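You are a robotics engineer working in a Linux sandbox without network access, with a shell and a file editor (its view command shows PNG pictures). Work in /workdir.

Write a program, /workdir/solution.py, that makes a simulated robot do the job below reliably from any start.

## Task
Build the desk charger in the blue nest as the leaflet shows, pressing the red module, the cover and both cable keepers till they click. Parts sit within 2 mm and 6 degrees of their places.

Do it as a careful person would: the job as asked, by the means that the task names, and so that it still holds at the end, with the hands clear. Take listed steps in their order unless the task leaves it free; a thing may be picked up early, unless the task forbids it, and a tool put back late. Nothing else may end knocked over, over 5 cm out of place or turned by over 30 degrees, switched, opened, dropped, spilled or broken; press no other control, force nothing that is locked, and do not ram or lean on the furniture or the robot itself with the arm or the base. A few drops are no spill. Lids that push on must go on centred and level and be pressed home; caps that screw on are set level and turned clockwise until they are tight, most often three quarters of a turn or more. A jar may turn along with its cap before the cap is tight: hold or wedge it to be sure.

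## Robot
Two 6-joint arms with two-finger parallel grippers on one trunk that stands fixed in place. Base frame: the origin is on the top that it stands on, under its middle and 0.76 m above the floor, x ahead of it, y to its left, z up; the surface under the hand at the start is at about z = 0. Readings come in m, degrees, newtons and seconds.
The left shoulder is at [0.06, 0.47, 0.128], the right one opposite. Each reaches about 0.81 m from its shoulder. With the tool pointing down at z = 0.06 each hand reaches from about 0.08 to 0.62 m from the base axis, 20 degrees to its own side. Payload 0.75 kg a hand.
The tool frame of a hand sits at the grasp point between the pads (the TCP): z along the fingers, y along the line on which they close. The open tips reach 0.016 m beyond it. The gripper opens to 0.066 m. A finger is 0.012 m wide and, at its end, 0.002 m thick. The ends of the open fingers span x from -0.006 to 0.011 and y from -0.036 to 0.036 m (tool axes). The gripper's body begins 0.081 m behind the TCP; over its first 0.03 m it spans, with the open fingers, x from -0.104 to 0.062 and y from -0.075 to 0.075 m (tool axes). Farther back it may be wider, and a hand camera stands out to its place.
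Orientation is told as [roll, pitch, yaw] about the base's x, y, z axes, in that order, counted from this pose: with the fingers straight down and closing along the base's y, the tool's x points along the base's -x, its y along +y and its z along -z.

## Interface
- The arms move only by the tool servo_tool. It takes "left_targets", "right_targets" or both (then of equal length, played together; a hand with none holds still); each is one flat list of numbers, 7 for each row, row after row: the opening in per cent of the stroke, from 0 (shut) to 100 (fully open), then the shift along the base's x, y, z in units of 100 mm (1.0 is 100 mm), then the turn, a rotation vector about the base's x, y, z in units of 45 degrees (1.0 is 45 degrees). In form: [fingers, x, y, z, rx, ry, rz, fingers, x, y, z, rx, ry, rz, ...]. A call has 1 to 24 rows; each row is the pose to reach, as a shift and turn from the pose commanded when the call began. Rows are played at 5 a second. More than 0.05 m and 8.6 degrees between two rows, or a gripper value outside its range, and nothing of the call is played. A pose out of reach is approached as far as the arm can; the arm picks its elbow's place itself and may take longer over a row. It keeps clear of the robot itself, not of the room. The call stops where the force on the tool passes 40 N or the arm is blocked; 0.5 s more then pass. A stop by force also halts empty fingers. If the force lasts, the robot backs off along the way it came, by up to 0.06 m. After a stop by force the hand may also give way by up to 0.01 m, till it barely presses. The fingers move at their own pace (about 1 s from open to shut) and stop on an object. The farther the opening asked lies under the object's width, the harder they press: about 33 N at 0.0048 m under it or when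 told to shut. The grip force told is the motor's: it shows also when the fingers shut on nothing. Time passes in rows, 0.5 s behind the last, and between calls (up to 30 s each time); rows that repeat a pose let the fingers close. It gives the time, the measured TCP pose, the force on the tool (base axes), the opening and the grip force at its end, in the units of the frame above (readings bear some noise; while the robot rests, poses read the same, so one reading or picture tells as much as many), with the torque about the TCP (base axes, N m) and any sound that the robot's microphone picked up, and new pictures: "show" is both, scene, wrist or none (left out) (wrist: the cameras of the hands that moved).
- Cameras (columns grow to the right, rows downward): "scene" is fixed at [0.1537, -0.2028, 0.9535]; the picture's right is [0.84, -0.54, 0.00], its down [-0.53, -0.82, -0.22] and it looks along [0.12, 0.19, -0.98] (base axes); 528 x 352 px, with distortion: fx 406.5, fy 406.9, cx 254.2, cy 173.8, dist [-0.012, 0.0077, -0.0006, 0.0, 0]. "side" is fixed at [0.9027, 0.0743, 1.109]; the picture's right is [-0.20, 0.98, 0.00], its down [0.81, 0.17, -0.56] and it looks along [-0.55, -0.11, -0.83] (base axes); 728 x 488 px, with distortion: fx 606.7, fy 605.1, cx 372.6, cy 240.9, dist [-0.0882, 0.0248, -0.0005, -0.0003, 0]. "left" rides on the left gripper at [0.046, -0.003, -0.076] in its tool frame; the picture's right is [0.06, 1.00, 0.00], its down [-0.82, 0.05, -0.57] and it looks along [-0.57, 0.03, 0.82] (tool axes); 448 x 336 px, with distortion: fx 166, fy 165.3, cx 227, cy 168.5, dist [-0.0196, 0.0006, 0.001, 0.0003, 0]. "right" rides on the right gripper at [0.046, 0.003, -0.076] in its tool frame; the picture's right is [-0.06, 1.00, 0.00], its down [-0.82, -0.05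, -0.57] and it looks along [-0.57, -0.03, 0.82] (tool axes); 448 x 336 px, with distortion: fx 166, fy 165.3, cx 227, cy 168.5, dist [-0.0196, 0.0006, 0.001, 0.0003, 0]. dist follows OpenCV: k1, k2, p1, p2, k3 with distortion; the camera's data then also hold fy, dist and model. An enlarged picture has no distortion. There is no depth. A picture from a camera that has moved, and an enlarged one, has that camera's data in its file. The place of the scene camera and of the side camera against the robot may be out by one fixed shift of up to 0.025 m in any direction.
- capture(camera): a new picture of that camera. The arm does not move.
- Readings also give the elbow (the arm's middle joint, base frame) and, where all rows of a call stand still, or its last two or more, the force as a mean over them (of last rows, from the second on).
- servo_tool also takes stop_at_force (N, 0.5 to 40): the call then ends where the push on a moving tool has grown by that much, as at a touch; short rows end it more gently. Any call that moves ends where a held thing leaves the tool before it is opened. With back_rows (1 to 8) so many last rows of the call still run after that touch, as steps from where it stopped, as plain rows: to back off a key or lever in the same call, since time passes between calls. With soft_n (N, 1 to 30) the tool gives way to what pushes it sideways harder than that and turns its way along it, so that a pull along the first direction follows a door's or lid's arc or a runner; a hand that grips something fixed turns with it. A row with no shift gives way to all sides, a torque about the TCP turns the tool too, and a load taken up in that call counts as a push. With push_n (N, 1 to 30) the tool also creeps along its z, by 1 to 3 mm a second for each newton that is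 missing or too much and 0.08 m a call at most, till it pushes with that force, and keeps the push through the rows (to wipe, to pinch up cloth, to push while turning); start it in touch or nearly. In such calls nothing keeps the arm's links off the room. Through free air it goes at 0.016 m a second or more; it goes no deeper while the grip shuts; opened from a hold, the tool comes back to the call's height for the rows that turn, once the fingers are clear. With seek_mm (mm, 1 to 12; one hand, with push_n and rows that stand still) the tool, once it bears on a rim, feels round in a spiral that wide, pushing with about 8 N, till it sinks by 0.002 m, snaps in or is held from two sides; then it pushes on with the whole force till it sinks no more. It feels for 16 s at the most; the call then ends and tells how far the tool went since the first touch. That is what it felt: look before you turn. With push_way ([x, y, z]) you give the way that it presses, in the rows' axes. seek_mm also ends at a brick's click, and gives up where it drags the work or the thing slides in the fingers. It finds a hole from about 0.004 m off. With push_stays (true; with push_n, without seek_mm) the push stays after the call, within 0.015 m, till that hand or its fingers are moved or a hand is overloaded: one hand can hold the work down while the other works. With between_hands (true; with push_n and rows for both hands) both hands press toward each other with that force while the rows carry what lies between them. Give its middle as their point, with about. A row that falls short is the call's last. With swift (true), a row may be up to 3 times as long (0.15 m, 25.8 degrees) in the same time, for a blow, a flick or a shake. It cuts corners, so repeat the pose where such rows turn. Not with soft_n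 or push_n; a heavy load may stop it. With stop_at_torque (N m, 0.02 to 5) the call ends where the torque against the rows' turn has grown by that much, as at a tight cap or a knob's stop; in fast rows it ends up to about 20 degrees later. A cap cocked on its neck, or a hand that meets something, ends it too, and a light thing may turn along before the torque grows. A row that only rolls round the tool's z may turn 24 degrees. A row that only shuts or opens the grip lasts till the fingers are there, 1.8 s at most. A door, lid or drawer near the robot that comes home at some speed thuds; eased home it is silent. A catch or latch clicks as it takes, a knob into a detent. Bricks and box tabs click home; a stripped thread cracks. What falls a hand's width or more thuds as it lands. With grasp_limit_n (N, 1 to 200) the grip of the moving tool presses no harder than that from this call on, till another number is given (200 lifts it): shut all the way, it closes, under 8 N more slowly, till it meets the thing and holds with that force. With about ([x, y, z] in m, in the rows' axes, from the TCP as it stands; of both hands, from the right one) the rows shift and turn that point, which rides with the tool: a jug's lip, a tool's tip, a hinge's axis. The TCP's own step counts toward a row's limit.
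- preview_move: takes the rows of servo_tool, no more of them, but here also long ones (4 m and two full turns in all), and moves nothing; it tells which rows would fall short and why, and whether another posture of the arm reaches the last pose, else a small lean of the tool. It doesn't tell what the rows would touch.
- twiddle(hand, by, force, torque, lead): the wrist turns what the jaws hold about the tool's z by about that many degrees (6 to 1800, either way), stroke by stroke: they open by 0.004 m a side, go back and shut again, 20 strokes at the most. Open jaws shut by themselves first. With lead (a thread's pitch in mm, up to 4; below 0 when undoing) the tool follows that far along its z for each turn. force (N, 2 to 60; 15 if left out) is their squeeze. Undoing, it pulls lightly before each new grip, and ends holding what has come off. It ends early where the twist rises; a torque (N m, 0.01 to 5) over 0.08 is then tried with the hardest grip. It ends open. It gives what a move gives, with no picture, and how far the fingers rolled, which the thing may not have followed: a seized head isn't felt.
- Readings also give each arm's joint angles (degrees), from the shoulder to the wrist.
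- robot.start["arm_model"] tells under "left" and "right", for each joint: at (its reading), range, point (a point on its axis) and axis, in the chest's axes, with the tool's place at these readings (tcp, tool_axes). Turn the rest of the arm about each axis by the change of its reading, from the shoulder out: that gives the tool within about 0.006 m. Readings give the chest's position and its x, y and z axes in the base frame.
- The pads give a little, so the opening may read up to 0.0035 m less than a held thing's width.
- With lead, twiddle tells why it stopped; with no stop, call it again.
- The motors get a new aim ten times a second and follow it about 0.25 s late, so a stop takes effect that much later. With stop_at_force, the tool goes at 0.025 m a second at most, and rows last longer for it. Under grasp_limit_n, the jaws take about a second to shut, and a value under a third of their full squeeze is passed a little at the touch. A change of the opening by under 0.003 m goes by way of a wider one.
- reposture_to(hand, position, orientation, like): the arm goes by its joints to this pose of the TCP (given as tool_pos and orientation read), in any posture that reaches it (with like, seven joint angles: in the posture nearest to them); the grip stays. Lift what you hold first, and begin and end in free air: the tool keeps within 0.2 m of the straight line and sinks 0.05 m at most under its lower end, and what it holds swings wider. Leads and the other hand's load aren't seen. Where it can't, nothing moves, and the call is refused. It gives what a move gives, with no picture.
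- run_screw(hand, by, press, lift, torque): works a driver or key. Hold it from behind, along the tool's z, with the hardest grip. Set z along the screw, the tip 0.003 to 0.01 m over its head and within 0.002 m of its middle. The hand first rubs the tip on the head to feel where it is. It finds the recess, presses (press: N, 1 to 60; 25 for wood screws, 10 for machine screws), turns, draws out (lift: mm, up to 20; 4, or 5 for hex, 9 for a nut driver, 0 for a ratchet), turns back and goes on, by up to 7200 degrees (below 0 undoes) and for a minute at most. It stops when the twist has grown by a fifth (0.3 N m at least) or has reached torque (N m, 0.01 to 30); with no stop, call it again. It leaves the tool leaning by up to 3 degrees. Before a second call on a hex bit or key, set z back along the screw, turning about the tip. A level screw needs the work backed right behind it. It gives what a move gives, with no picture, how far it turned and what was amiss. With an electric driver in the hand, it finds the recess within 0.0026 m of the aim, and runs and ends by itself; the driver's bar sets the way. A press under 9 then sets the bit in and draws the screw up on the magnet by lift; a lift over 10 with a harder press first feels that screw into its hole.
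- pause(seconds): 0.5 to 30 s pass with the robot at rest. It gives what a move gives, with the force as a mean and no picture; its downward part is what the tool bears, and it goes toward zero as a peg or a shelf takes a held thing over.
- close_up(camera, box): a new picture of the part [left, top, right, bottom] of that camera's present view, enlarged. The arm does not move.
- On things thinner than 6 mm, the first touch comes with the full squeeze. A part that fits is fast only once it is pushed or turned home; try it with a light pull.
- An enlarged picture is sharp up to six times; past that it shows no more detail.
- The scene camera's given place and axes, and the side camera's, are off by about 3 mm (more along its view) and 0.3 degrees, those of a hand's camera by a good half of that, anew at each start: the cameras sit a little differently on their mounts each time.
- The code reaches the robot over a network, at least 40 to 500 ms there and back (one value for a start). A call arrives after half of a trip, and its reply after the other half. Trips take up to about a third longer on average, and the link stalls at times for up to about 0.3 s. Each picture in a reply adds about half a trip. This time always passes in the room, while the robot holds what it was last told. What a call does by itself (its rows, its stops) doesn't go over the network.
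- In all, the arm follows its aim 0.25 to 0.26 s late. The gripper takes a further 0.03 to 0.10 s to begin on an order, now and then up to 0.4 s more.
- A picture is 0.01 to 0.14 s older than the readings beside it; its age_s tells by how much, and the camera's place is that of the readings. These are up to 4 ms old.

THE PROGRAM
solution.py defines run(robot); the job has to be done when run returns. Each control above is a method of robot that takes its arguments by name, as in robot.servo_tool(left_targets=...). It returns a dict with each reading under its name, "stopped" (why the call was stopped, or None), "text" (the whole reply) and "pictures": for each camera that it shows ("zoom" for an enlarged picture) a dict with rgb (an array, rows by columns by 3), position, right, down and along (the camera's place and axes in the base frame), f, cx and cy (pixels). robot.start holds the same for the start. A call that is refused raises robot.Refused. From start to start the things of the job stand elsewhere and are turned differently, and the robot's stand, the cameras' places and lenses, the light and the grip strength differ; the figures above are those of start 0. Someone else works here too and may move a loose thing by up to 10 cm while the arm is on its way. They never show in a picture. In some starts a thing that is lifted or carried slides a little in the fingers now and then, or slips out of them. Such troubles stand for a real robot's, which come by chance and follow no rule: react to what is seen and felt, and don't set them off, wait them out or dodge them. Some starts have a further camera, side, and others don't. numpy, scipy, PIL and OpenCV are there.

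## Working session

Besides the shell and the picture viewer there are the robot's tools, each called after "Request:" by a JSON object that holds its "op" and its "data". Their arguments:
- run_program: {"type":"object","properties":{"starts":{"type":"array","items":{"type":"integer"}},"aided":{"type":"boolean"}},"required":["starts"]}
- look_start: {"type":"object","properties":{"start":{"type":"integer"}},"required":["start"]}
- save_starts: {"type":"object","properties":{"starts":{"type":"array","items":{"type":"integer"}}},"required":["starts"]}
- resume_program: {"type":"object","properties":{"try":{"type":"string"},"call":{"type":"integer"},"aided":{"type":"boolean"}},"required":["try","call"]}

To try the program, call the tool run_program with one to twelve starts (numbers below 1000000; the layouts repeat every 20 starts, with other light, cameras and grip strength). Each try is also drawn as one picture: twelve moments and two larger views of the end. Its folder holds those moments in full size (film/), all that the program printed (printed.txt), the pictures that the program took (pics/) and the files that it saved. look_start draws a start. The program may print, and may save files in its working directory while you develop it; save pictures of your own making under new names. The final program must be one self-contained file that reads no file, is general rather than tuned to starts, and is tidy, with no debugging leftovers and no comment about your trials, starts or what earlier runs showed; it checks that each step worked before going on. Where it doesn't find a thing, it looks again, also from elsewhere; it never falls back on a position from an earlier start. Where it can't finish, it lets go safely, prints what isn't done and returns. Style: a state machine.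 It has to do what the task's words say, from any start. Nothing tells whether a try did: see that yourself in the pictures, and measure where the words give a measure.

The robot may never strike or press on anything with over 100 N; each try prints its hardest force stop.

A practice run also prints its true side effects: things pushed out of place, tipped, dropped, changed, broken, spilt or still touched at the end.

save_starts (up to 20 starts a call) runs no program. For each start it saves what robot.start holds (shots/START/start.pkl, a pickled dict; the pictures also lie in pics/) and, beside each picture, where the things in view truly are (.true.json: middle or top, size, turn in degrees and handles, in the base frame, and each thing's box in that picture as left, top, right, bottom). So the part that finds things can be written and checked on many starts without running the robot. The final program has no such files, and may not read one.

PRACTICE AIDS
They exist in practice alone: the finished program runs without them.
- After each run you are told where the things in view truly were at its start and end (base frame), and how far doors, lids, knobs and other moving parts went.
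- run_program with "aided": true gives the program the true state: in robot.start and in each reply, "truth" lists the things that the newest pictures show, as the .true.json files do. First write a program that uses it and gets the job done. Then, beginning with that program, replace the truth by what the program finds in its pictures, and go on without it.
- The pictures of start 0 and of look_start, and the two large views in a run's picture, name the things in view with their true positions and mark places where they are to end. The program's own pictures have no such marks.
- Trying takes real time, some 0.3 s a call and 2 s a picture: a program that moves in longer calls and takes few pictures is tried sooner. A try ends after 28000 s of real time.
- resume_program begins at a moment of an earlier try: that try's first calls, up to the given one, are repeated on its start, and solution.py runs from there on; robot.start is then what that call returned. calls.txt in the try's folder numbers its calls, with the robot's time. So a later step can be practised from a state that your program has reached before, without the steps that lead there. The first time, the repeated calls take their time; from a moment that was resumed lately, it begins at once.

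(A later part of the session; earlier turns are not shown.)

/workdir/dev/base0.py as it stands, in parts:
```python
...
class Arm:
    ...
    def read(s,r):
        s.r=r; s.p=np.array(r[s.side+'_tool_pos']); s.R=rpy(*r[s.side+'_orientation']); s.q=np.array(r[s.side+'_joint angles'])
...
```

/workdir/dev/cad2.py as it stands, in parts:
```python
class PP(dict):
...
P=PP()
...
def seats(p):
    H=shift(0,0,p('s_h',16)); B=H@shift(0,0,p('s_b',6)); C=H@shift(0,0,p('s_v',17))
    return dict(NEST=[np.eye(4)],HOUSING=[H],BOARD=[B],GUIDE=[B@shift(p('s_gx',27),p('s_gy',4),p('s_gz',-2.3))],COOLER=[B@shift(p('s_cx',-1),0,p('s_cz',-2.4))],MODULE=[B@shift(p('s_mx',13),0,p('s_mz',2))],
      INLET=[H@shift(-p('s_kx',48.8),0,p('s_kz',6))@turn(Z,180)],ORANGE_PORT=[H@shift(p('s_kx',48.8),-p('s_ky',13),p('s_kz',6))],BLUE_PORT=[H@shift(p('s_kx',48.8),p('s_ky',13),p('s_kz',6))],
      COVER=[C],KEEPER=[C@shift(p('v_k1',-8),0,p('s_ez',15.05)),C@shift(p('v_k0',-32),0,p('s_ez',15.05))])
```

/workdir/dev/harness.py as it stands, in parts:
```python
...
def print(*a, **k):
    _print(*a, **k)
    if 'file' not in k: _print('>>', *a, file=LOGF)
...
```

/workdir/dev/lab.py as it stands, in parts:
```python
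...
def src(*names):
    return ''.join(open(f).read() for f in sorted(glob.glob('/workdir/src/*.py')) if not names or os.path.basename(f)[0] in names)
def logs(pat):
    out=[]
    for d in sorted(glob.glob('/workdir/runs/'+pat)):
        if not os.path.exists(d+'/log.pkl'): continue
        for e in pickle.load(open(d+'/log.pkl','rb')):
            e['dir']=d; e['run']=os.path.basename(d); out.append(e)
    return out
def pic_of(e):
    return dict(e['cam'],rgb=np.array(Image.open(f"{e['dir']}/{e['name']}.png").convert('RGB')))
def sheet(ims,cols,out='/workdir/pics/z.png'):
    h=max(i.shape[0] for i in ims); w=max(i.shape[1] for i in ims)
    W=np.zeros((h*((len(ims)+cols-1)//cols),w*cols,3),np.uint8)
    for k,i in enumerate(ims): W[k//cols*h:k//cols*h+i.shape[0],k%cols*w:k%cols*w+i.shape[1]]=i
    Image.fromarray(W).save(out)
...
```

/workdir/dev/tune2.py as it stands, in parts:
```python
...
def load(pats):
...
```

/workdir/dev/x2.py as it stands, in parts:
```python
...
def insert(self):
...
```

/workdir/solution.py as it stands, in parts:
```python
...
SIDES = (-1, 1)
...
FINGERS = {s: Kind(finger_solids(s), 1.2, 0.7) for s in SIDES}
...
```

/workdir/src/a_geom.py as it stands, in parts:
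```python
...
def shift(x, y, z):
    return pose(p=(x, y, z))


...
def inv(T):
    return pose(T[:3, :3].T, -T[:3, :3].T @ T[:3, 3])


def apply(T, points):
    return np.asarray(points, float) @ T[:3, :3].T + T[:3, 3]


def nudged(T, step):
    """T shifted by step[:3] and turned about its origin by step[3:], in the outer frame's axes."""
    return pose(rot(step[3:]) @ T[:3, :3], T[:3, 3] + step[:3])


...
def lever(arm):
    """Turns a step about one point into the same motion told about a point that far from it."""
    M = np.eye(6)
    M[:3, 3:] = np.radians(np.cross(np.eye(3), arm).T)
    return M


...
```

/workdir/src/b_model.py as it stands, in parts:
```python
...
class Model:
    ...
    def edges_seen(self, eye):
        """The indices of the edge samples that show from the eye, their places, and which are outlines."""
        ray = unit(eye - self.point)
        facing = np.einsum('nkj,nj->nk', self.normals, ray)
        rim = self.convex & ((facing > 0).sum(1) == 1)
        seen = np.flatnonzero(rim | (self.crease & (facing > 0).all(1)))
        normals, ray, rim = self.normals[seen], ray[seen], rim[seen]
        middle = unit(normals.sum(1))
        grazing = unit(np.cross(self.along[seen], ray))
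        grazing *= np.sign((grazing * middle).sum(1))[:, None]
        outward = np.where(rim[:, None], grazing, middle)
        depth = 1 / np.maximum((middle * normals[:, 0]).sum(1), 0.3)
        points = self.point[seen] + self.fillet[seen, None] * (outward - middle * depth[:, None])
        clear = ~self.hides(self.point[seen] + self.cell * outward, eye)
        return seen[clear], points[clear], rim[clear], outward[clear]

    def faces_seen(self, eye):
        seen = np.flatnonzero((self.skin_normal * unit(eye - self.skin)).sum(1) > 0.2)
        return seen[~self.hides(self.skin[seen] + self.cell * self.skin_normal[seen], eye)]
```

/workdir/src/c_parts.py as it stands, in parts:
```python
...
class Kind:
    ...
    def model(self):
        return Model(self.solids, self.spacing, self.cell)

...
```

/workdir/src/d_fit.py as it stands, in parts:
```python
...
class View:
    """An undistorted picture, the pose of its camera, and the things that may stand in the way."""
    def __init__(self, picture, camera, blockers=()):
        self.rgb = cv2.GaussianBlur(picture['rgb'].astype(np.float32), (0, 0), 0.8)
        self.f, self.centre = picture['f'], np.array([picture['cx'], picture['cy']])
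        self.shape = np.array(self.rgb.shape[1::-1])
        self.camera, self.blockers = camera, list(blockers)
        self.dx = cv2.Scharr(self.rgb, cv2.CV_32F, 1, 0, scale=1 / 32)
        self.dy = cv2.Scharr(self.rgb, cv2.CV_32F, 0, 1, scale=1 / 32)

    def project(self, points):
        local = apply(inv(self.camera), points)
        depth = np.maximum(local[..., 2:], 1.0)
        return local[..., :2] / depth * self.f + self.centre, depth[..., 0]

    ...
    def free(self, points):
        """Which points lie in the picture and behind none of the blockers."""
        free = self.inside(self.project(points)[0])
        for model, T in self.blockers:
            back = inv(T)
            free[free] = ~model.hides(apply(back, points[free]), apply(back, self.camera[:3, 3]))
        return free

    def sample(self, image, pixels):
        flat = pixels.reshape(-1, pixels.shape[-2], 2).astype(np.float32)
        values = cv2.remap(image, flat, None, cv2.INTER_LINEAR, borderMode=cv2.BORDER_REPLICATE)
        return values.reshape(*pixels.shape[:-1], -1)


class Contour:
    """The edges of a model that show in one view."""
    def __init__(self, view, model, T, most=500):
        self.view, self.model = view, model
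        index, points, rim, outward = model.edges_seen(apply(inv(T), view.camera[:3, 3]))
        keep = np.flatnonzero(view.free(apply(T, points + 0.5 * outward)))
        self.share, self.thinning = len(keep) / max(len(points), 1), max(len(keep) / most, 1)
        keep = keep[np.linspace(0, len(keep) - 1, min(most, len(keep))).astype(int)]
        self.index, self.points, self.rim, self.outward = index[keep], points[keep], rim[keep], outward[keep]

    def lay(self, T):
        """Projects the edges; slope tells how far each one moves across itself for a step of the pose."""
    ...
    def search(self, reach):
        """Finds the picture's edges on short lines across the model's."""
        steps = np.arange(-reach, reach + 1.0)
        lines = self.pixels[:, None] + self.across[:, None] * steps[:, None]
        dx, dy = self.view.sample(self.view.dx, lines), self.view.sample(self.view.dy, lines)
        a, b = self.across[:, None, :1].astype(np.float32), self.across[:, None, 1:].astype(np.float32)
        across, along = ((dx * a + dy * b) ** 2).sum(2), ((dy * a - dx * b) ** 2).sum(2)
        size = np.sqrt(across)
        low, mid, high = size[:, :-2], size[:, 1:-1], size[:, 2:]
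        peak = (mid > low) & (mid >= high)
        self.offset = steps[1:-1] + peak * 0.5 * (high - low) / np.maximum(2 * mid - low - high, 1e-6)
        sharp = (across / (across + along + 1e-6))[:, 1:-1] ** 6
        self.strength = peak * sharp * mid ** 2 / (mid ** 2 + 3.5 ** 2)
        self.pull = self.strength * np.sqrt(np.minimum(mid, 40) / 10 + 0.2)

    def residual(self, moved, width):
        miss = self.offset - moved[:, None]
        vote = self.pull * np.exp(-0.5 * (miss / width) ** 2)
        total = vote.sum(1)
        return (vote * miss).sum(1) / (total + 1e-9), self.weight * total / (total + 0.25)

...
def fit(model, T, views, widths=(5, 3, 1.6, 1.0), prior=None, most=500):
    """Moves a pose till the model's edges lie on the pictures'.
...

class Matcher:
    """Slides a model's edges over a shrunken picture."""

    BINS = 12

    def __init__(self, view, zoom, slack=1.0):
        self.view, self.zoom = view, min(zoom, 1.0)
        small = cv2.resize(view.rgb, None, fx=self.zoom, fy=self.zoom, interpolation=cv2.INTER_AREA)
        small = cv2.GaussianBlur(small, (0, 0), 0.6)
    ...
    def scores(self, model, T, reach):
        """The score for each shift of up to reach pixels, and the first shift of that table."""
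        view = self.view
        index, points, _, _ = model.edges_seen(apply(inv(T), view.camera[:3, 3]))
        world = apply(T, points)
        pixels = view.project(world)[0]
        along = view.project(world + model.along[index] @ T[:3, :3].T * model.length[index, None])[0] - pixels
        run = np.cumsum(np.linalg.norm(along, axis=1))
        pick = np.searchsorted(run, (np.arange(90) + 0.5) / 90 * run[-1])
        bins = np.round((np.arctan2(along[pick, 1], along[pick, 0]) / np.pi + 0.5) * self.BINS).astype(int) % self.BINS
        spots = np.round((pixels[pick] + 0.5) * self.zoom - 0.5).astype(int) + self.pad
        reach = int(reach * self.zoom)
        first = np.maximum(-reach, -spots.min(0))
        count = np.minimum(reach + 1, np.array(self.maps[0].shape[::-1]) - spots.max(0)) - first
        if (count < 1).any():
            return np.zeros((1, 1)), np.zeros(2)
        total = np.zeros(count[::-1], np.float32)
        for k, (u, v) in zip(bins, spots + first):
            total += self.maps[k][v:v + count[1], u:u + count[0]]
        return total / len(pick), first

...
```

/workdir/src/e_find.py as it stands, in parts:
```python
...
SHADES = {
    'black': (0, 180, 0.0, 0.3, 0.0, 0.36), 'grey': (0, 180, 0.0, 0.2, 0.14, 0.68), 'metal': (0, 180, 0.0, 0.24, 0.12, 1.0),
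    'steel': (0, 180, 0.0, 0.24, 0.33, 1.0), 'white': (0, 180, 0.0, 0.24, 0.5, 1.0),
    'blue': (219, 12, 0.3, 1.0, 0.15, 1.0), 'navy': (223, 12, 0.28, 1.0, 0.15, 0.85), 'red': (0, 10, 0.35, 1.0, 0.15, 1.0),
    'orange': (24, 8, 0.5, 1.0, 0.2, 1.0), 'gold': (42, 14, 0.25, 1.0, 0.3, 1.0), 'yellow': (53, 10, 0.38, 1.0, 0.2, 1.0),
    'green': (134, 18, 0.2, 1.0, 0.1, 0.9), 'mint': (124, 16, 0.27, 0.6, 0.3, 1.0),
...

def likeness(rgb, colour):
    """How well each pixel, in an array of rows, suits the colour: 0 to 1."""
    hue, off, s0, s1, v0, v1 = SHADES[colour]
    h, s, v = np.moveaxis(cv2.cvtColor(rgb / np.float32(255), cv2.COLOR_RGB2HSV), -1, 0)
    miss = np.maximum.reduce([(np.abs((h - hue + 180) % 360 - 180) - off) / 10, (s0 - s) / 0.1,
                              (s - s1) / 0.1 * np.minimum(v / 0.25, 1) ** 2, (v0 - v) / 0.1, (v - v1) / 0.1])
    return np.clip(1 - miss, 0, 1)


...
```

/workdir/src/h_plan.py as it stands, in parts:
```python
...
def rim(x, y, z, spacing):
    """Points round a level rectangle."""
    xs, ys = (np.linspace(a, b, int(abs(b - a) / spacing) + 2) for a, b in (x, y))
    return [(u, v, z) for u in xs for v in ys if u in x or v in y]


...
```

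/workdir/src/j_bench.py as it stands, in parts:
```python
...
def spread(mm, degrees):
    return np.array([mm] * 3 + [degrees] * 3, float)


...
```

View /tmp/m.png

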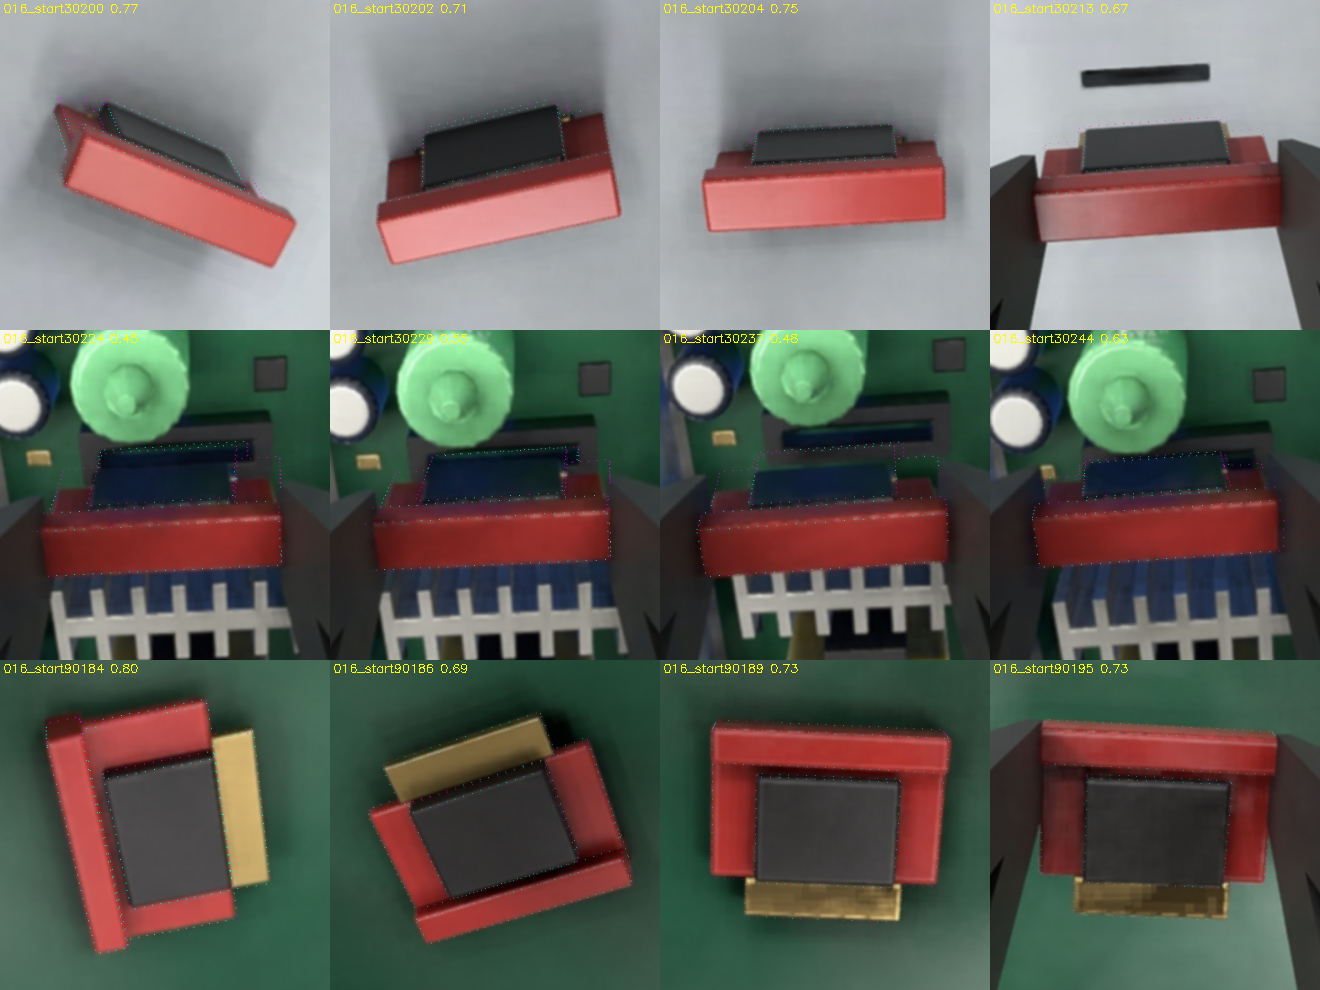

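```bash
cd /workdir; cp src/d_fit.py /tmp/d_fit_old.py; cp src/e_find.py /tmp/e_find_old.py; cat > /tmp/col.py <<'E'
import sys; sys.path.insert(0,'/workdir/dev')
from lab import *
exec(src())
K={k:v for k,v in globals().items() if isinstance(v,Kind)}
exec(open('/workdir/dev/cad2.py').read()); S=seats(PP(json.load(open('/workdir/dev/P.json'))))
st={}
for f,T,mem,asm,s,held in pickle.load(open('/tmp/tuned.pkl','rb')):
    if s<0.6: continue
    d=pickle.load(open(f,'rb')); v=View(dict(rgb=np.array(Image.open(f[:-4]+'.png')),f=d['f'],cx=d['centre'][0],cy=d['centre'][1]),d['camera'])
    fing=[(FINGERS[s].model,d['tool']@shift(0,s*d['width']/2,0)) for s in SIDES]+[(K[t[0]].model,t[1]) for t in d['things'] if t[2] and asm]
    Ts=[T@S[k][i] if asm else T for k,i in mem]
    for (k,i),U in zip(mem,Ts):
        v.blockers=fing+[(K[k2].model,U2) for (k2,_),U2 in zip(mem,Ts) if U2 is not U]
        m=K[k].model; eye=apply(inv(U),v.camera[:3,3]); idx=m.faces_seen(eye); idx=idx[v.free(apply(U,m.skin[idx]))]
        if len(idx)<5: continue
        rgb=v.sample(v.rgb,v.project(apply(U,m.skin[idx]))[0][None]); hsv=cv2.cvtColor(rgb/np.float32(255),cv2.COLOR_RGB2HSV)[0]
        for c,name in enumerate(m.colours):
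            mine=m.skin_colour[idx]==c
            if mine.sum()>3: st.setdefault((name,k),[]).append((hsv[mine][::max(1,mine.sum()//60)],likeness(rgb[:,mine],name).mean()))
for k,v in sorted(st.items()):
    a=np.vstack([x[0] for x in v]); h=(a[:,0]-SHADES[k[0]][0]+180)%360-180+SHADES[k[0]][0]
    print('%-20s'%('%s %s'%k),len(v),'h',np.percentile(h,[5,50,95]).round(),'s',np.percentile(a[:,1],[5,50,95]).round(2),'v',np.percentile(a[:,2],[5,50,95]).round(2),'like',np.percentile([x[1] for x in v],[5,50]).round(2))
E
python /tmp/col.py
```

```text
black BOARD          54 h [-164.   28.  166.] s [0.01 0.11 0.76] v [0.06 0.19 0.42] like [0.62 0.86]
black INLET          8 h [-157.  -23.  159.] s [0.02 0.07 0.53] v [0.08 0.17 0.46] like [0.62 0.96]
black MODULE         21 h [-167.  -32.   40.] s [0.02 0.06 0.74] v [0.08 0.2  0.4 ] like [0.29 0.83]
blue BLUE_PORT       6 h [218. 219. 231.] s [0.19 0.61 0.69] v [0.25 0.55 0.83] like [0.37 0.98]
gold BLUE_PORT       5 h [39. 40. 42.] s [0.36 0.46 0.51] v [0.41 0.57 0.84] like [1. 1.]
gold BOARD           38 h [46. 62. 93.] s [0.08 0.33 0.4 ] v [0.33 0.5  0.81] like [0.   0.44]
gold INLET           7 h [37. 39. 51.] s [0.04 0.44 0.52] v [0.4  0.54 0.93] like [0.42 1.  ]
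gold MODULE          13 h [ 38.  41. 207.] s [0.04 0.42 0.54] v [0.19 0.44 0.98] like [0.   0.44]
gold ORANGE_PORT     7 h [34. 40. 54.] s [0.2  0.48 0.56] v [0.4  0.67 1.  ] like [0.74 1.  ]
green BOARD          53 h [127. 143. 162.] s [0.07 0.45 0.68] v [0.14 0.34 0.6 ] like [0.61 0.84]
grey KEEPER          1 h [-139. -130. -124.] s [0.06 0.07 0.08] v [0.24 0.3  0.53] like [1. 1.]
metal BOARD          48 h [30. 50. 59.] s [0.02 0.06 0.09] v [0.51 0.74 0.98] like [1. 1.]
metal COOLER         43 h [-161.   47.  142.] s [0.02 0.08 0.56] v [0.17 0.38 0.9 ] like [0.39 0.96]
mint GUIDE           30 h [128. 131. 142.] s [0.29 0.39 0.46] v [0.31 0.59 0.9 ] like [0.73 0.97]
navy NEST            167 h [221. 224. 230.] s [0.14 0.45 0.58] v [0.28 0.56 0.83] like [0.58 0.93]
orange ORANGE_PORT   7 h [15. 22. 25.] s [0.36 0.67 0.75] v [0.39 0.74 0.92] like [0.74 0.94]
red MODULE           21 h [-37.   1.   8.] s [0.25 0.57 0.74] v [0.15 0.49 0.86] like [0.55 0.83]
steel NEST           165 h [-146.   34.  134.] s [0.   0.09 0.34] v [0.29 0.7  1.  ] like [0.64 0.92]
white COVER          50 h [-158.   33.   63.] s [0.01 0.05 0.11] v [0.48 0.85 1.  ] like [0.78 0.99]
white HOUSING        148 h [-145.   37.   89.] s [0.01 0.05 0.23] v [0.25 0.63 0.99] like [0.28 0.82]
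yellow BOARD         54 h [49. 55. 98.] s [0.18 0.54 0.67] v [0.16 0.47 1.  ] like [0.4  0.76]
```

```bash
cd /workdir; cat > dev/t_fit.py <<'E'
import sys; sys.path.insert(0,'/workdir/dev')
from lab import *
exec(src())
K={k:v for k,v in globals().items() if isinstance(v,Kind)}
exec(open('/workdir/dev/cad2.py').read()); S=seats(PP(json.load(open('/workdir/dev/P.json'))))
st={}; rng=np.random.default_rng(0); t0=time.time()
for n,(f,T,mem,asm,s,held) in enumerate(pickle.load(open('/tmp/tuned.pkl','rb'))):
    if s<0.55: continue
    d=pickle.load(open(f,'rb')); v=View(dict(rgb=np.array(Image.open(f[:-4]+'.png')),f=d['f'],cx=d['centre'][0],cy=d['centre'][1]),d['camera'])
    fing=[(FINGERS[s].model,d['tool']@shift(0,s*d['width']/2,0)) for s in SIDES]+[(K[t[0]].model,t[1]) for t in d['things'] if t[2] and asm]
    Ts=[T@S[k][i] if asm else T for k,i in mem]
    for (k,i),U in zip(mem,Ts):
        if k in('NEST','HOUSING') and n%3: continue
        v.blockers=fing+[(K[k2].model,U2) for (k2,_),U2 in zip(mem,Ts) if U2 is not U]
        m=K[k].model
        if Contour(v,m,U).share<0.3: continue
        U0,s0,_=fit(m,U,[v],(1.6,1.0),(U,np.diag(1/spread(.3,.5)**2)))
        for _ in range(2):
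            sp=spread(1.2,min(5,150/m.size)); mid=shift(*m.middle); U1=nudged(U0@mid,rng.normal(size=6)*sp)@inv(mid)
            scale=v.f/v.project(apply(U,m.middle))[1]
            U2,s2,_=fit(m,U1,[v],[w for w in (14,9,6,4,2.5,1.6,1.0) if w<max(0.04*scale*m.size,4)],(U1,np.diag(1/(2.4*sp)**2)))
            e=np.linalg.norm(v.project(apply(U2,m.hull))[0]-v.project(apply(U0,m.hull))[0],axis=1).max()/scale
            st.setdefault((k,'asm' if asm else 'held' if held else 'loose'),[]).append((e,s0,s2))
for k,v in sorted(st.items()):
    v=np.array(v); print('%-22s'%(k,),len(v),'err50/90',np.percentile(v[:,0],[50,90]).round(2),'bad %.2f'%np.mean(v[:,0]>1),'sup',np.percentile(v[:,1],[5,50]).round(2),'supbad',np.median(v[v[:,0]>1,2]/v[v[:,0]>1,1]).round(2) if (v[:,0]>1).any() else '')
print(time.time()-t0)
E
export OMP_NUM_THREADS=1 OPENBLAS_NUM_THREADS=1; python dev/t_fit.py > /tmp/old.txt
python - <<'E'
p='src/d_fit.py'; s=open(p).read()
def rep(a,b):
    global s
    assert a in s,a
    s=s.replace(a,b)
rep("""    def project(self, points):""","""    def suits(self, colour):
        \"\"\"For each pixel, whether it could have this colour: 0 to 1.\"\"\"
        if colour not in self.colours:
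            self.colours[colour] = likeness(self.rgb, colour, 2.0)
        return self.colours[colour]

    def project(self, points):""")
rep("self.camera, self.blockers = camera, list(blockers)","self.camera, self.blockers, self.colours = camera, list(blockers), {}")
rep("index, points, rim, outward = model.edges_seen(","index, points, rim, outward, colours = model.edges_seen(")
rep("self.outward = index[keep], points[keep], rim[keep], outward[keep]","self.outward = index[keep], points[keep], rim[keep], outward[keep]\n        self.colours = colours[keep]")
rep("""        self.strength = peak * sharp * mid ** 2 / (mid ** 2 + 3.5 ** 2)
""","""        self.strength = peak * sharp * mid ** 2 / (mid ** 2 + 3.5 ** 2) * (0.15 + 0.85 * self.coloured(lines))
""")
rep("""    def residual(self, moved, width):""","""    def coloured(self, lines):
        \"\"\"Whether an edge at each step of the lines would have the model's colours beside it.\"\"\"
        suit = np.zeros(lines.shape[:2], np.float32)
        for k in np.unique(self.colours):
            mine = (self.colours == k).any(1)
            suit[mine] = np.maximum(suit[mine], self.view.sample(self.view.suits(self.model.colours[k]), lines[mine])[..., 0])
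        wide = np.pad(suit, ((0, 0), (2, 2)), mode='edge')
        inner, outer = np.maximum(wide[:, :-6], wide[:, 1:-5]), np.maximum(wide[:, 5:-1], wide[:, 6:])
        return np.where(self.rim[:, None], inner, np.minimum(inner, outer))

    def residual(self, moved, width):""")
rep("index, points, _, _ = model.edges_seen(","index, points, *_ = model.edges_seen(")
open(p,'w').write(s)
p='src/b_model.py'; s=open(p).read()
rep("""their places, and which are outlines.\"\"\"""","""their places, which are outlines,
        the way out of the model at each, and the colours that show beside them.\"\"\"""")
rep("""        return seen[clear], points[clear], rim[clear], outward[clear]""","""        colours = np.where(facing[seen] > 0, self.sides[seen], self.sides[seen, ::-1])
        return seen[clear], points[clear], rim[clear], outward[clear], colours[clear]""")
open(p,'w').write(s)
p='src/e_find.py'; s=open(p).read()
rep("def likeness(rgb, colour):","def likeness(rgb, colour, lenience=1.0):")
rep("""    miss = np.maximum.reduce([(np.abs((h - hue + 180) % 360 - 180) - off) / 10, (s0 - s) / 0.1,
                              (s - s1) / 0.1 * np.minimum(v / 0.25, 1) ** 2, (v0 - v) / 0.1, (v - v1) / 0.1])
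    return np.clip(1 - miss, 0, 1)""","""    miss = np.maximum.reduce([(np.abs((h - hue + 180) % 360 - 180) - off) / 10, (s0 - s) / 0.1,
                              (s - s1) / 0.1 * np.minimum(v / 0.25 / lenience, 1) ** 2, (v0 - v) / 0.1, (v - v1) / 0.1])
    return np.clip(1 - miss / lenience, 0, 1)""")
rep("'white': (0, 180, 0.0, 0.24, 0.5, 1.0)","'white': (0, 180, 0.0, 0.24, 0.4, 1.0)")
open(p,'w').write(s)
E
python dev/t_fit.py > /tmp/new.txt; paste -d'\n' /tmp/old.txt /tmp/new.txt
```

```text
('BLUE_PORT', 'held')  4 err50/90 [1.01 1.98] bad 0.50 sup [0.64 0.65] supbad 1.04
('BLUE_PORT', 'held')  4 err50/90 [1.02 2.02] bad 0.50 sup [0.63 0.64] supbad 1.02
('BLUE_PORT', 'loose') 6 err50/90 [0.03 2.3 ] bad 0.33 sup [0.68 0.76] supbad 1.16
('BLUE_PORT', 'loose') 6 err50/90 [0.02 1.09] bad 0.17 sup [0.75 0.78] supbad 1.01
('BOARD', 'asm')       58 err50/90 [0.1  0.26] bad 0.03 sup [0.63 0.66] supbad 0.63
('BOARD', 'asm')       58 err50/90 [0.1 0.2] bad 0.00 sup [0.39 0.54] supbad 
('BOARD', 'held')      24 err50/90 [0.03 0.07] bad 0.08 sup [0.63 0.68] supbad 0.53
('BOARD', 'held')      24 err50/90 [0.04 0.06] bad 0.00 sup [0.53 0.57] supbad 
('BOARD', 'loose')     22 err50/90 [0.05 0.1 ] bad 0.00 sup [0.61 0.69] supbad 
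('BOARD', 'loose')     22 err50/90 [0.07 0.15] bad 0.00 sup [0.49 0.6 ] supbad 
('COOLER', 'asm')      26 err50/90 [0.5  5.01] bad 0.42 sup [0.6  0.72] supbad 0.47
('COOLER', 'asm')      26 err50/90 [0.44 6.59] bad 0.31 sup [0.57 0.65] supbad 0.46
('COOLER', 'held')     36 err50/90 [0.04 5.29] bad 0.22 sup [0.72 0.75] supbad 0.4
('COOLER', 'held')     36 err50/90 [0.04 5.  ] bad 0.22 sup [0.68 0.73] supbad 0.4
('COOLER', 'loose')    20 err50/90 [0.08 3.04] bad 0.30 sup [0.58 0.79] supbad 0.71
('COOLER', 'loose')    20 err50/90 [0.08 3.81] bad 0.30 sup [0.56 0.79] supbad 0.7
('COVER', 'asm')       16 err50/90 [0.11 0.19] bad 0.06 sup [0.79 0.85] supbad 0.62
('COVER', 'asm')       16 err50/90 [0.1  0.15] bad 0.00 sup [0.75 0.8 ] supbad 
('COVER', 'held')      36 err50/90 [0.02 0.04] bad 0.06 sup [0.74 0.86] supbad 1.02
('COVER', 'held')      36 err50/90 [0.02 0.04] bad 0.00 sup [0.71 0.81] supbad 
('COVER', 'loose')     48 err50/90 [0.07 1.08] bad 0.12 sup [0.65 0.79] supbad 0.89
('COVER', 'loose')     48 err50/90 [0.07 1.22] bad 0.17 sup [0.58 0.72] supbad 0.95
('GUIDE', 'asm')       40 err50/90 [0.67 5.18] bad 0.38 sup [0.62 0.69] supbad 0.85
('GUIDE', 'asm')       40 err50/90 [0.84 6.4 ] bad 0.42 sup [0.55 0.67] supbad 0.93
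('GUIDE', 'held')      6 err50/90 [0.11 2.75] bad 0.17 sup [0.57 0.59] supbad 0.57
('GUIDE', 'held')      6 err50/90 [0.35 2.75] bad 0.17 sup [0.53 0.56] supbad 0.6
('GUIDE', 'loose')     16 err50/90 [0.12 1.15] bad 0.19 sup [0.74 0.76] supbad 0.99
('GUIDE', 'loose')     16 err50/90 [0.1  0.73] bad 0.12 sup [0.7  0.74] supbad 0.99
('HOUSING', 'asm')     20 err50/90 [0.26 4.03] bad 0.15 sup [0.66 0.77] supbad 0.77
('HOUSING', 'asm')     20 err50/90 [0.31 5.31] bad 0.20 sup [0.57 0.67] supbad 0.75
('HOUSING', 'held')    38 err50/90 [0.02 0.05] bad 0.00 sup [0.72 0.75] supbad 
('HOUSING', 'held')    38 err50/90 [0.03 0.06] bad 0.00 sup [0.69 0.71] supbad 
('HOUSING', 'loose')   18 err50/90 [0.04 0.08] bad 0.00 sup [0.74 0.79] supbad 
('HOUSING', 'loose')   18 err50/90 [0.03 0.14] bad 0.00 sup [0.72 0.78] supbad 
('INLET', 'held')      8 err50/90 [0.01 0.02] bad 0.00 sup [0.63 0.66] supbad 
('INLET', 'held')      8 err50/90 [0.01 0.02] bad 0.00 sup [0.59 0.66] supbad 
('INLET', 'loose')     8 err50/90 [0.06 0.15] bad 0.00 sup [0.56 0.66] supbad 
('INLET', 'loose')     8 err50/90 [0.08 0.14] bad 0.00 sup [0.49 0.59] supbad 
('KEEPER', 'loose')    2 err50/90 [3.56 6.13] bad 0.50 sup [0.69 0.69] supbad 0.56
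('KEEPER', 'loose')    2 err50/90 [3.58 6.16] bad 0.50 sup [0.69 0.69] supbad 0.55
('MODULE', 'asm')      12 err50/90 [4.57 8.41] bad 0.75 sup [0.54 0.57] supbad 0.89
('MODULE', 'asm')      12 err50/90 [3.64 8.38] bad 0.67 sup [0.46 0.51] supbad 1.0
('MODULE', 'held')     14 err50/90 [0.24 2.4 ] bad 0.29 sup [0.54 0.6 ] supbad 1.06
('MODULE', 'held')     14 err50/90 [0.39 1.98] bad 0.36 sup [0.41 0.44] supbad 1.11
('MODULE', 'loose')    18 err50/90 [0.13 5.67] bad 0.17 sup [0.6  0.71] supbad 0.85
('MODULE', 'loose')    18 err50/90 [0.08 0.22] bad 0.00 sup [0.53 0.64] supbad 
('NEST', 'asm')        72 err50/90 [0.11 1.05] bad 0.11 sup [0.74 0.89] supbad 1.0
('NEST', 'asm')        72 err50/90 [0.1  0.76] bad 0.08 sup [0.69 0.8 ] supbad 0.92
('ORANGE_PORT', 'asm') 4 err50/90 [0.21 0.41] bad 0.00 sup [0.79 0.81] supbad 
('ORANGE_PORT', 'asm') 4 err50/90 [0.37 0.43] bad 0.00 sup [0.78 0.79] supbad 
('ORANGE_PORT', 'held') 4 err50/90 [0.01 0.01] bad 0.00 sup [0.65 0.69] supbad 
('ORANGE_PORT', 'held') 4 err50/90 [0.34 0.68] bad 0.00 sup [0.54 0.61] supbad 
('ORANGE_PORT', 'loose') 6 err50/90 [0.01 2.76] bad 0.17 sup [0.79 0.81] supbad 0.42
('ORANGE_PORT', 'loose') 6 err50/90 [0.01 2.71] bad 0.17 sup [0.79 0.79] supbad 0.46
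19.8073673248291
21.0566143989563
```

```bash
cd /workdir; python - <<'E'
p='src/d_fit.py'; s=open(p).read()
def rep(a,b):
    global s
    assert a in s,a
    s=s.replace(a,b)
rep("""        wide = np.pad(suit, ((0, 0), (2, 2)), mode='edge')
        inner, outer = np.maximum(wide[:, :-6], wide[:, 1:-5]), np.maximum(wide[:, 5:-1], wide[:, 6:])
""","""        nearby = cv2.dilate(np.pad(suit, ((0, 0), (1, 1)), mode='edge'), np.ones((1, 3)))
        inner, outer = nearby[:, :-4], nearby[:, 4:]
""")
rep("""class Matcher:""","""def anneal(model, T, view, doubt):
    \"\"\"Tries many poses that the covariance allows, ever closer round the best, and returns the best.\"\"\"
    contour, dice = Contour(view, model, T, 220), np.random.default_rng(0)
    if len(contour.index) <= 5:
        return T
    contour.lay(T)
    root = np.linalg.cholesky(doubt)
    slope = (contour.slope @ root).astype(np.float32)
    blur = np.linalg.norm(slope, axis=1).max()
    reach = int(min(3 * blur, 80)) + 4
    contour.search(reach)
    starts = np.arange(len(slope)) * (2 * reach - 1) + reach - 0.5
    draws = 1.2 * dice.standard_normal((2000, 6), np.float32)
    for scatter in (0.5, 0.35, 0.24, 0.16, 0.1, 0.06, 0.04):
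        width = max(0.3 * scatter * blur, 1.0)
        table = cv2.GaussianBlur(contour.strength.astype(np.float32), (0, 1), width) * 2.5 * width
        table = (np.minimum(table, 1) - 0.5 * cv2.blur(np.minimum(table, 1), (int(8 * width), 1))).ravel()
        moved = np.clip(draws @ slope.T, 1 - reach, reach - 1)
        score = table[(moved + starts).astype(np.int32)] @ contour.weight / len(slope) - 0.002 * (draws ** 2).sum(1)
        best = draws[np.argsort(-score)[:int(10 + 120 * scatter)]]
        draws = np.vstack([best, best[dice.integers(len(best), size=900)] + scatter * dice.standard_normal((900, 6), np.float32)])
    return nudged(T, root @ best[0])


class Matcher:""")
open(p,'w').write(s)
p='dev/t_fit.py'; s=open(p).read()
rep("""            U2,s2,_=fit(m,U1,[v],[w for w in (14,9,6,4,2.5,1.6,1.0) if w<max(0.04*scale*m.size,4)],(U1,np.diag(1/(2.4*sp)**2)))
""","""            L=lever(U1[:3,3]-apply(U1,m.middle)); C=L@np.diag(sp**2)@L.T; pr=(U1,np.linalg.inv(6*C))
            if sys.argv[1]=='old': U2,s2,_=fit(m,U1,[v],[w for w in (14,9,6,4,2.5,1.6,1.0) if w<max(0.04*scale*m.size,4)],pr)
            else: U2,s2,_=fit(m,anneal(m,U1,v,C),[v],(2.5,1.6,1.0),pr)
""")
rep("sp=spread(1.2,min(5,150/m.size))","sp=spread(2,min(6,200/m.size))")
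rep("""            e=np.linalg""","""            if s2>s0+.02: U0,s0=U2,s2
            e=np.linalg""")
open(p,'w').write(s)
E
export OMP_NUM_THREADS=1 OPENBLAS_NUM_THREADS=1; python dev/t_fit.py old > /tmp/old.txt & python dev/t_fit.py new > /tmp/new.txt; wait; paste /tmp/old.txt <(cut -c24- /tmp/new.txt) | sed 's/err50.90//g; s/  */ /g'
```

```text
('BLUE_PORT', 'held') 4 [1.01 2.21] bad 0.50 sup [0.63 0.64] supbad 0.98	4 [0.05 0.55] bad 0.00 sup [0.63 0.68] supbad 
('BLUE_PORT', 'loose') 6 [0.03 2.57] bad 0.17 sup [0.76 0.78] supbad 0.21	6 [0.03 0.9 ] bad 0.17 sup [0.76 0.78] supbad 0.99
('BOARD', 'asm') 58 [0.1 0.18] bad 0.02 sup [0.41 0.56] supbad 0.31	58 [0.1 0.2] bad 0.00 sup [0.41 0.56] supbad 
('BOARD', 'held') 24 [0.03 0.07] bad 0.00 sup [0.54 0.59] supbad 	24 [0.04 0.06] bad 0.00 sup [0.54 0.59] supbad 
('BOARD', 'loose') 22 [0.06 0.17] bad 0.00 sup [0.51 0.62] supbad 	22 [0.05 0.15] bad 0.00 sup [0.51 0.62] supbad 
('COOLER', 'asm') 26 [5.6 9.98] bad 0.77 sup [0.58 0.67] supbad 0.47	26 [0.8 6.46] bad 0.46 sup [0.58 0.66] supbad 0.49
('COOLER', 'held') 36 [0.09 6.11] bad 0.39 sup [0.69 0.74] supbad 0.47	36 [0.04 5.48] bad 0.25 sup [0.69 0.74] supbad 0.93
('COOLER', 'loose') 20 [0.14 5.84] bad 0.45 sup [0.71 0.8 ] supbad 0.53	20 [0.07 3.06] bad 0.25 sup [0.72 0.8 ] supbad 0.58
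('COVER', 'asm') 16 [0.11 0.16] bad 0.00 sup [0.77 0.83] supbad 	16 [0.11 0.17] bad 0.00 sup [0.77 0.83] supbad 
('COVER', 'held') 36 [0.02 0.03] bad 0.06 sup [0.73 0.83] supbad 1.02	36 [0.02 0.03] bad 0.03 sup [0.73 0.83] supbad 1.02
('COVER', 'loose') 48 [0.07 1.02] bad 0.15 sup [0.6 0.74] supbad 0.88	48 [0.05 0.96] bad 0.08 sup [0.6 0.74] supbad 1.01
('GUIDE', 'asm') 40 [4.35 8.38] bad 0.68 sup [0.57 0.67] supbad 0.49	40 [0.78 4.97] bad 0.45 sup [0.58 0.68] supbad 0.87
('GUIDE', 'held') 6 [1.16 7.31] bad 0.50 sup [0.54 0.57] supbad 0.51	6 [0.33 2.21] bad 0.33 sup [0.54 0.57] supbad 0.78
('GUIDE', 'loose') 16 [0.2 8.93] bad 0.38 sup [0.72 0.75] supbad 0.4	16 [0.29 1.77] bad 0.31 sup [0.72 0.75] supbad 0.98
('HOUSING', 'asm') 20 [0.33 6.23] bad 0.20 sup [0.61 0.69] supbad 0.57	20 [0.2 0.36] bad 0.00 sup [0.61 0.69] supbad 
('HOUSING', 'held') 38 [0.03 0.05] bad 0.00 sup [0.7 0.72] supbad 	38 [0.03 0.06] bad 0.00 sup [0.7 0.72] supbad 
('HOUSING', 'loose') 18 [0.04 0.13] bad 0.00 sup [0.73 0.78] supbad 	18 [0.03 0.09] bad 0.00 sup [0.73 0.78] supbad 
('INLET', 'held') 8 [0.02 9.89] bad 0.38 sup [0.6 0.66] supbad 0.43	8 [0.01 0.03] bad 0.00 sup [0.6 0.66] supbad 
('INLET', 'loose') 8 [0.08 0.15] bad 0.00 sup [0.55 0.59] supbad 	8 [0.05 0.23] bad 0.00 sup [0.55 0.59] supbad 
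('KEEPER', 'loose') 2 [6.76 6.84] bad 1.00 sup [0.69 0.69] supbad 0.74	2 [4.81 8.3 ] bad 0.50 sup [0.69 0.69] supbad 0.44
('MODULE', 'asm') 12 [ 7.18 16.34] bad 0.75 sup [0.52 0.55] supbad 0.61	12 [0.47 6.8 ] bad 0.42 sup [0.49 0.54] supbad 0.9
('MODULE', 'held') 14 [0.26 6.09] bad 0.36 sup [0.45 0.51] supbad 0.91	14 [0.22 4.04] bad 0.36 sup [0.46 0.55] supbad 0.89
('MODULE', 'loose') 18 [0.18 6.34] bad 0.39 sup [0.56 0.66] supbad 0.63	18 [0.12 1.54] bad 0.22 sup [0.56 0.66] supbad 0.83
('NEST', 'asm') 72 [0.1 0.72] bad 0.07 sup [0.73 0.81] supbad 0.94	72 [0.09 0.63] bad 0.04 sup [0.73 0.81] supbad 0.8
('ORANGE_PORT', 'asm') 4 [0.84 5.59] bad 0.50 sup [0.79 0.8 ] supbad 0.65	4 [0.42 0.69] bad 0.00 sup [0.79 0.8 ] supbad 
('ORANGE_PORT', 'held') 4 [0.21 3.06] bad 0.25 sup [0.59 0.64] supbad 0.68	 4 [0.26 0.68] bad 0.00 sup [0.54 0.62] supbad 
('ORANGE_PORT', 'loose') 6 [0.02 3.47] bad 0.17 sup [0.79 0.8 ] supbad 0.3	) 6 [0.01 0.01] bad 0.00 sup [0.79 0.8 ] supbad 
21.3565833568573	
```

```bash
cd /workdir; cat > dev/pano7.py <<'E'
def pano7(s):
    L=[e for e in logs('007_start%d'%s)]
    tiles=[pic_of(e) for e in L if e['name'].startswith('tile')]; full=[pic_of(e) for e in L if e['name']=='scene'][0]
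    f=tiles[0]['f']; los=[-np.array([t['cx'],t['cy']])*f/t['f'] for t in tiles]; his=[(np.array(t['rgb'].shape[1::-1])-[t['cx'],t['cy']])*f/t['f'] for t in tiles]
    lo,hi=np.min(los,0),np.max(his,0); rgb=np.zeros((*(hi-lo).astype(int)[::-1],3),np.uint8)
    for t in tiles:
        k=f/t['f']; cv2.warpAffine(t['rgb'],np.array([[k,0,-lo[0]-k*t['cx']],[0,k,-lo[1]-k*t['cy']]]),rgb.shape[1::-1],rgb,cv2.INTER_LINEAR,cv2.BORDER_TRANSPARENT)
    return dict(tiles[0],rgb=rgb,f=f,cx=-lo[0],cy=-lo[1]),full,L
E
python - <<'E'
import sys; sys.path.insert(0,'/workdir/dev')
from lab import *
exec(src()); exec(open('/workdir/dev/pano7.py').read())
ims=[]
for s in (0,3,8,14):
    p,full,L=pano7(s); print(p['rgb'].shape,p['f'],p['position'],full['f'],L[0].keys()); ims.append(cv2.resize(p['rgb'],None,fx=.6,fy=.6,interpolation=cv2.INTER_AREA))
sheet(ims,2,'/tmp/m.png')
E
```

```text
(814, 953, 3) 1037.4 [ 0.154 -0.203  0.954] 406.5 dict_keys(['name', 'cam', 'truth', 'dir', 'run'])
(759, 911, 3) 1037.3 [ 0.131 -0.331  0.966] 475.2 dict_keys(['name', 'cam', 'truth', 'dir', 'run'])
(770, 927, 3) 1038.7 [0.099 0.269 0.97 ] 469.9 dict_keys(['name', 'cam', 'truth', 'dir', 'run'])
(556, 902, 3) 1038.5 [0.993 0.224 1.059] 483.1 dict_keys(['name', 'cam', 'truth', 'dir', 'run'])
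```

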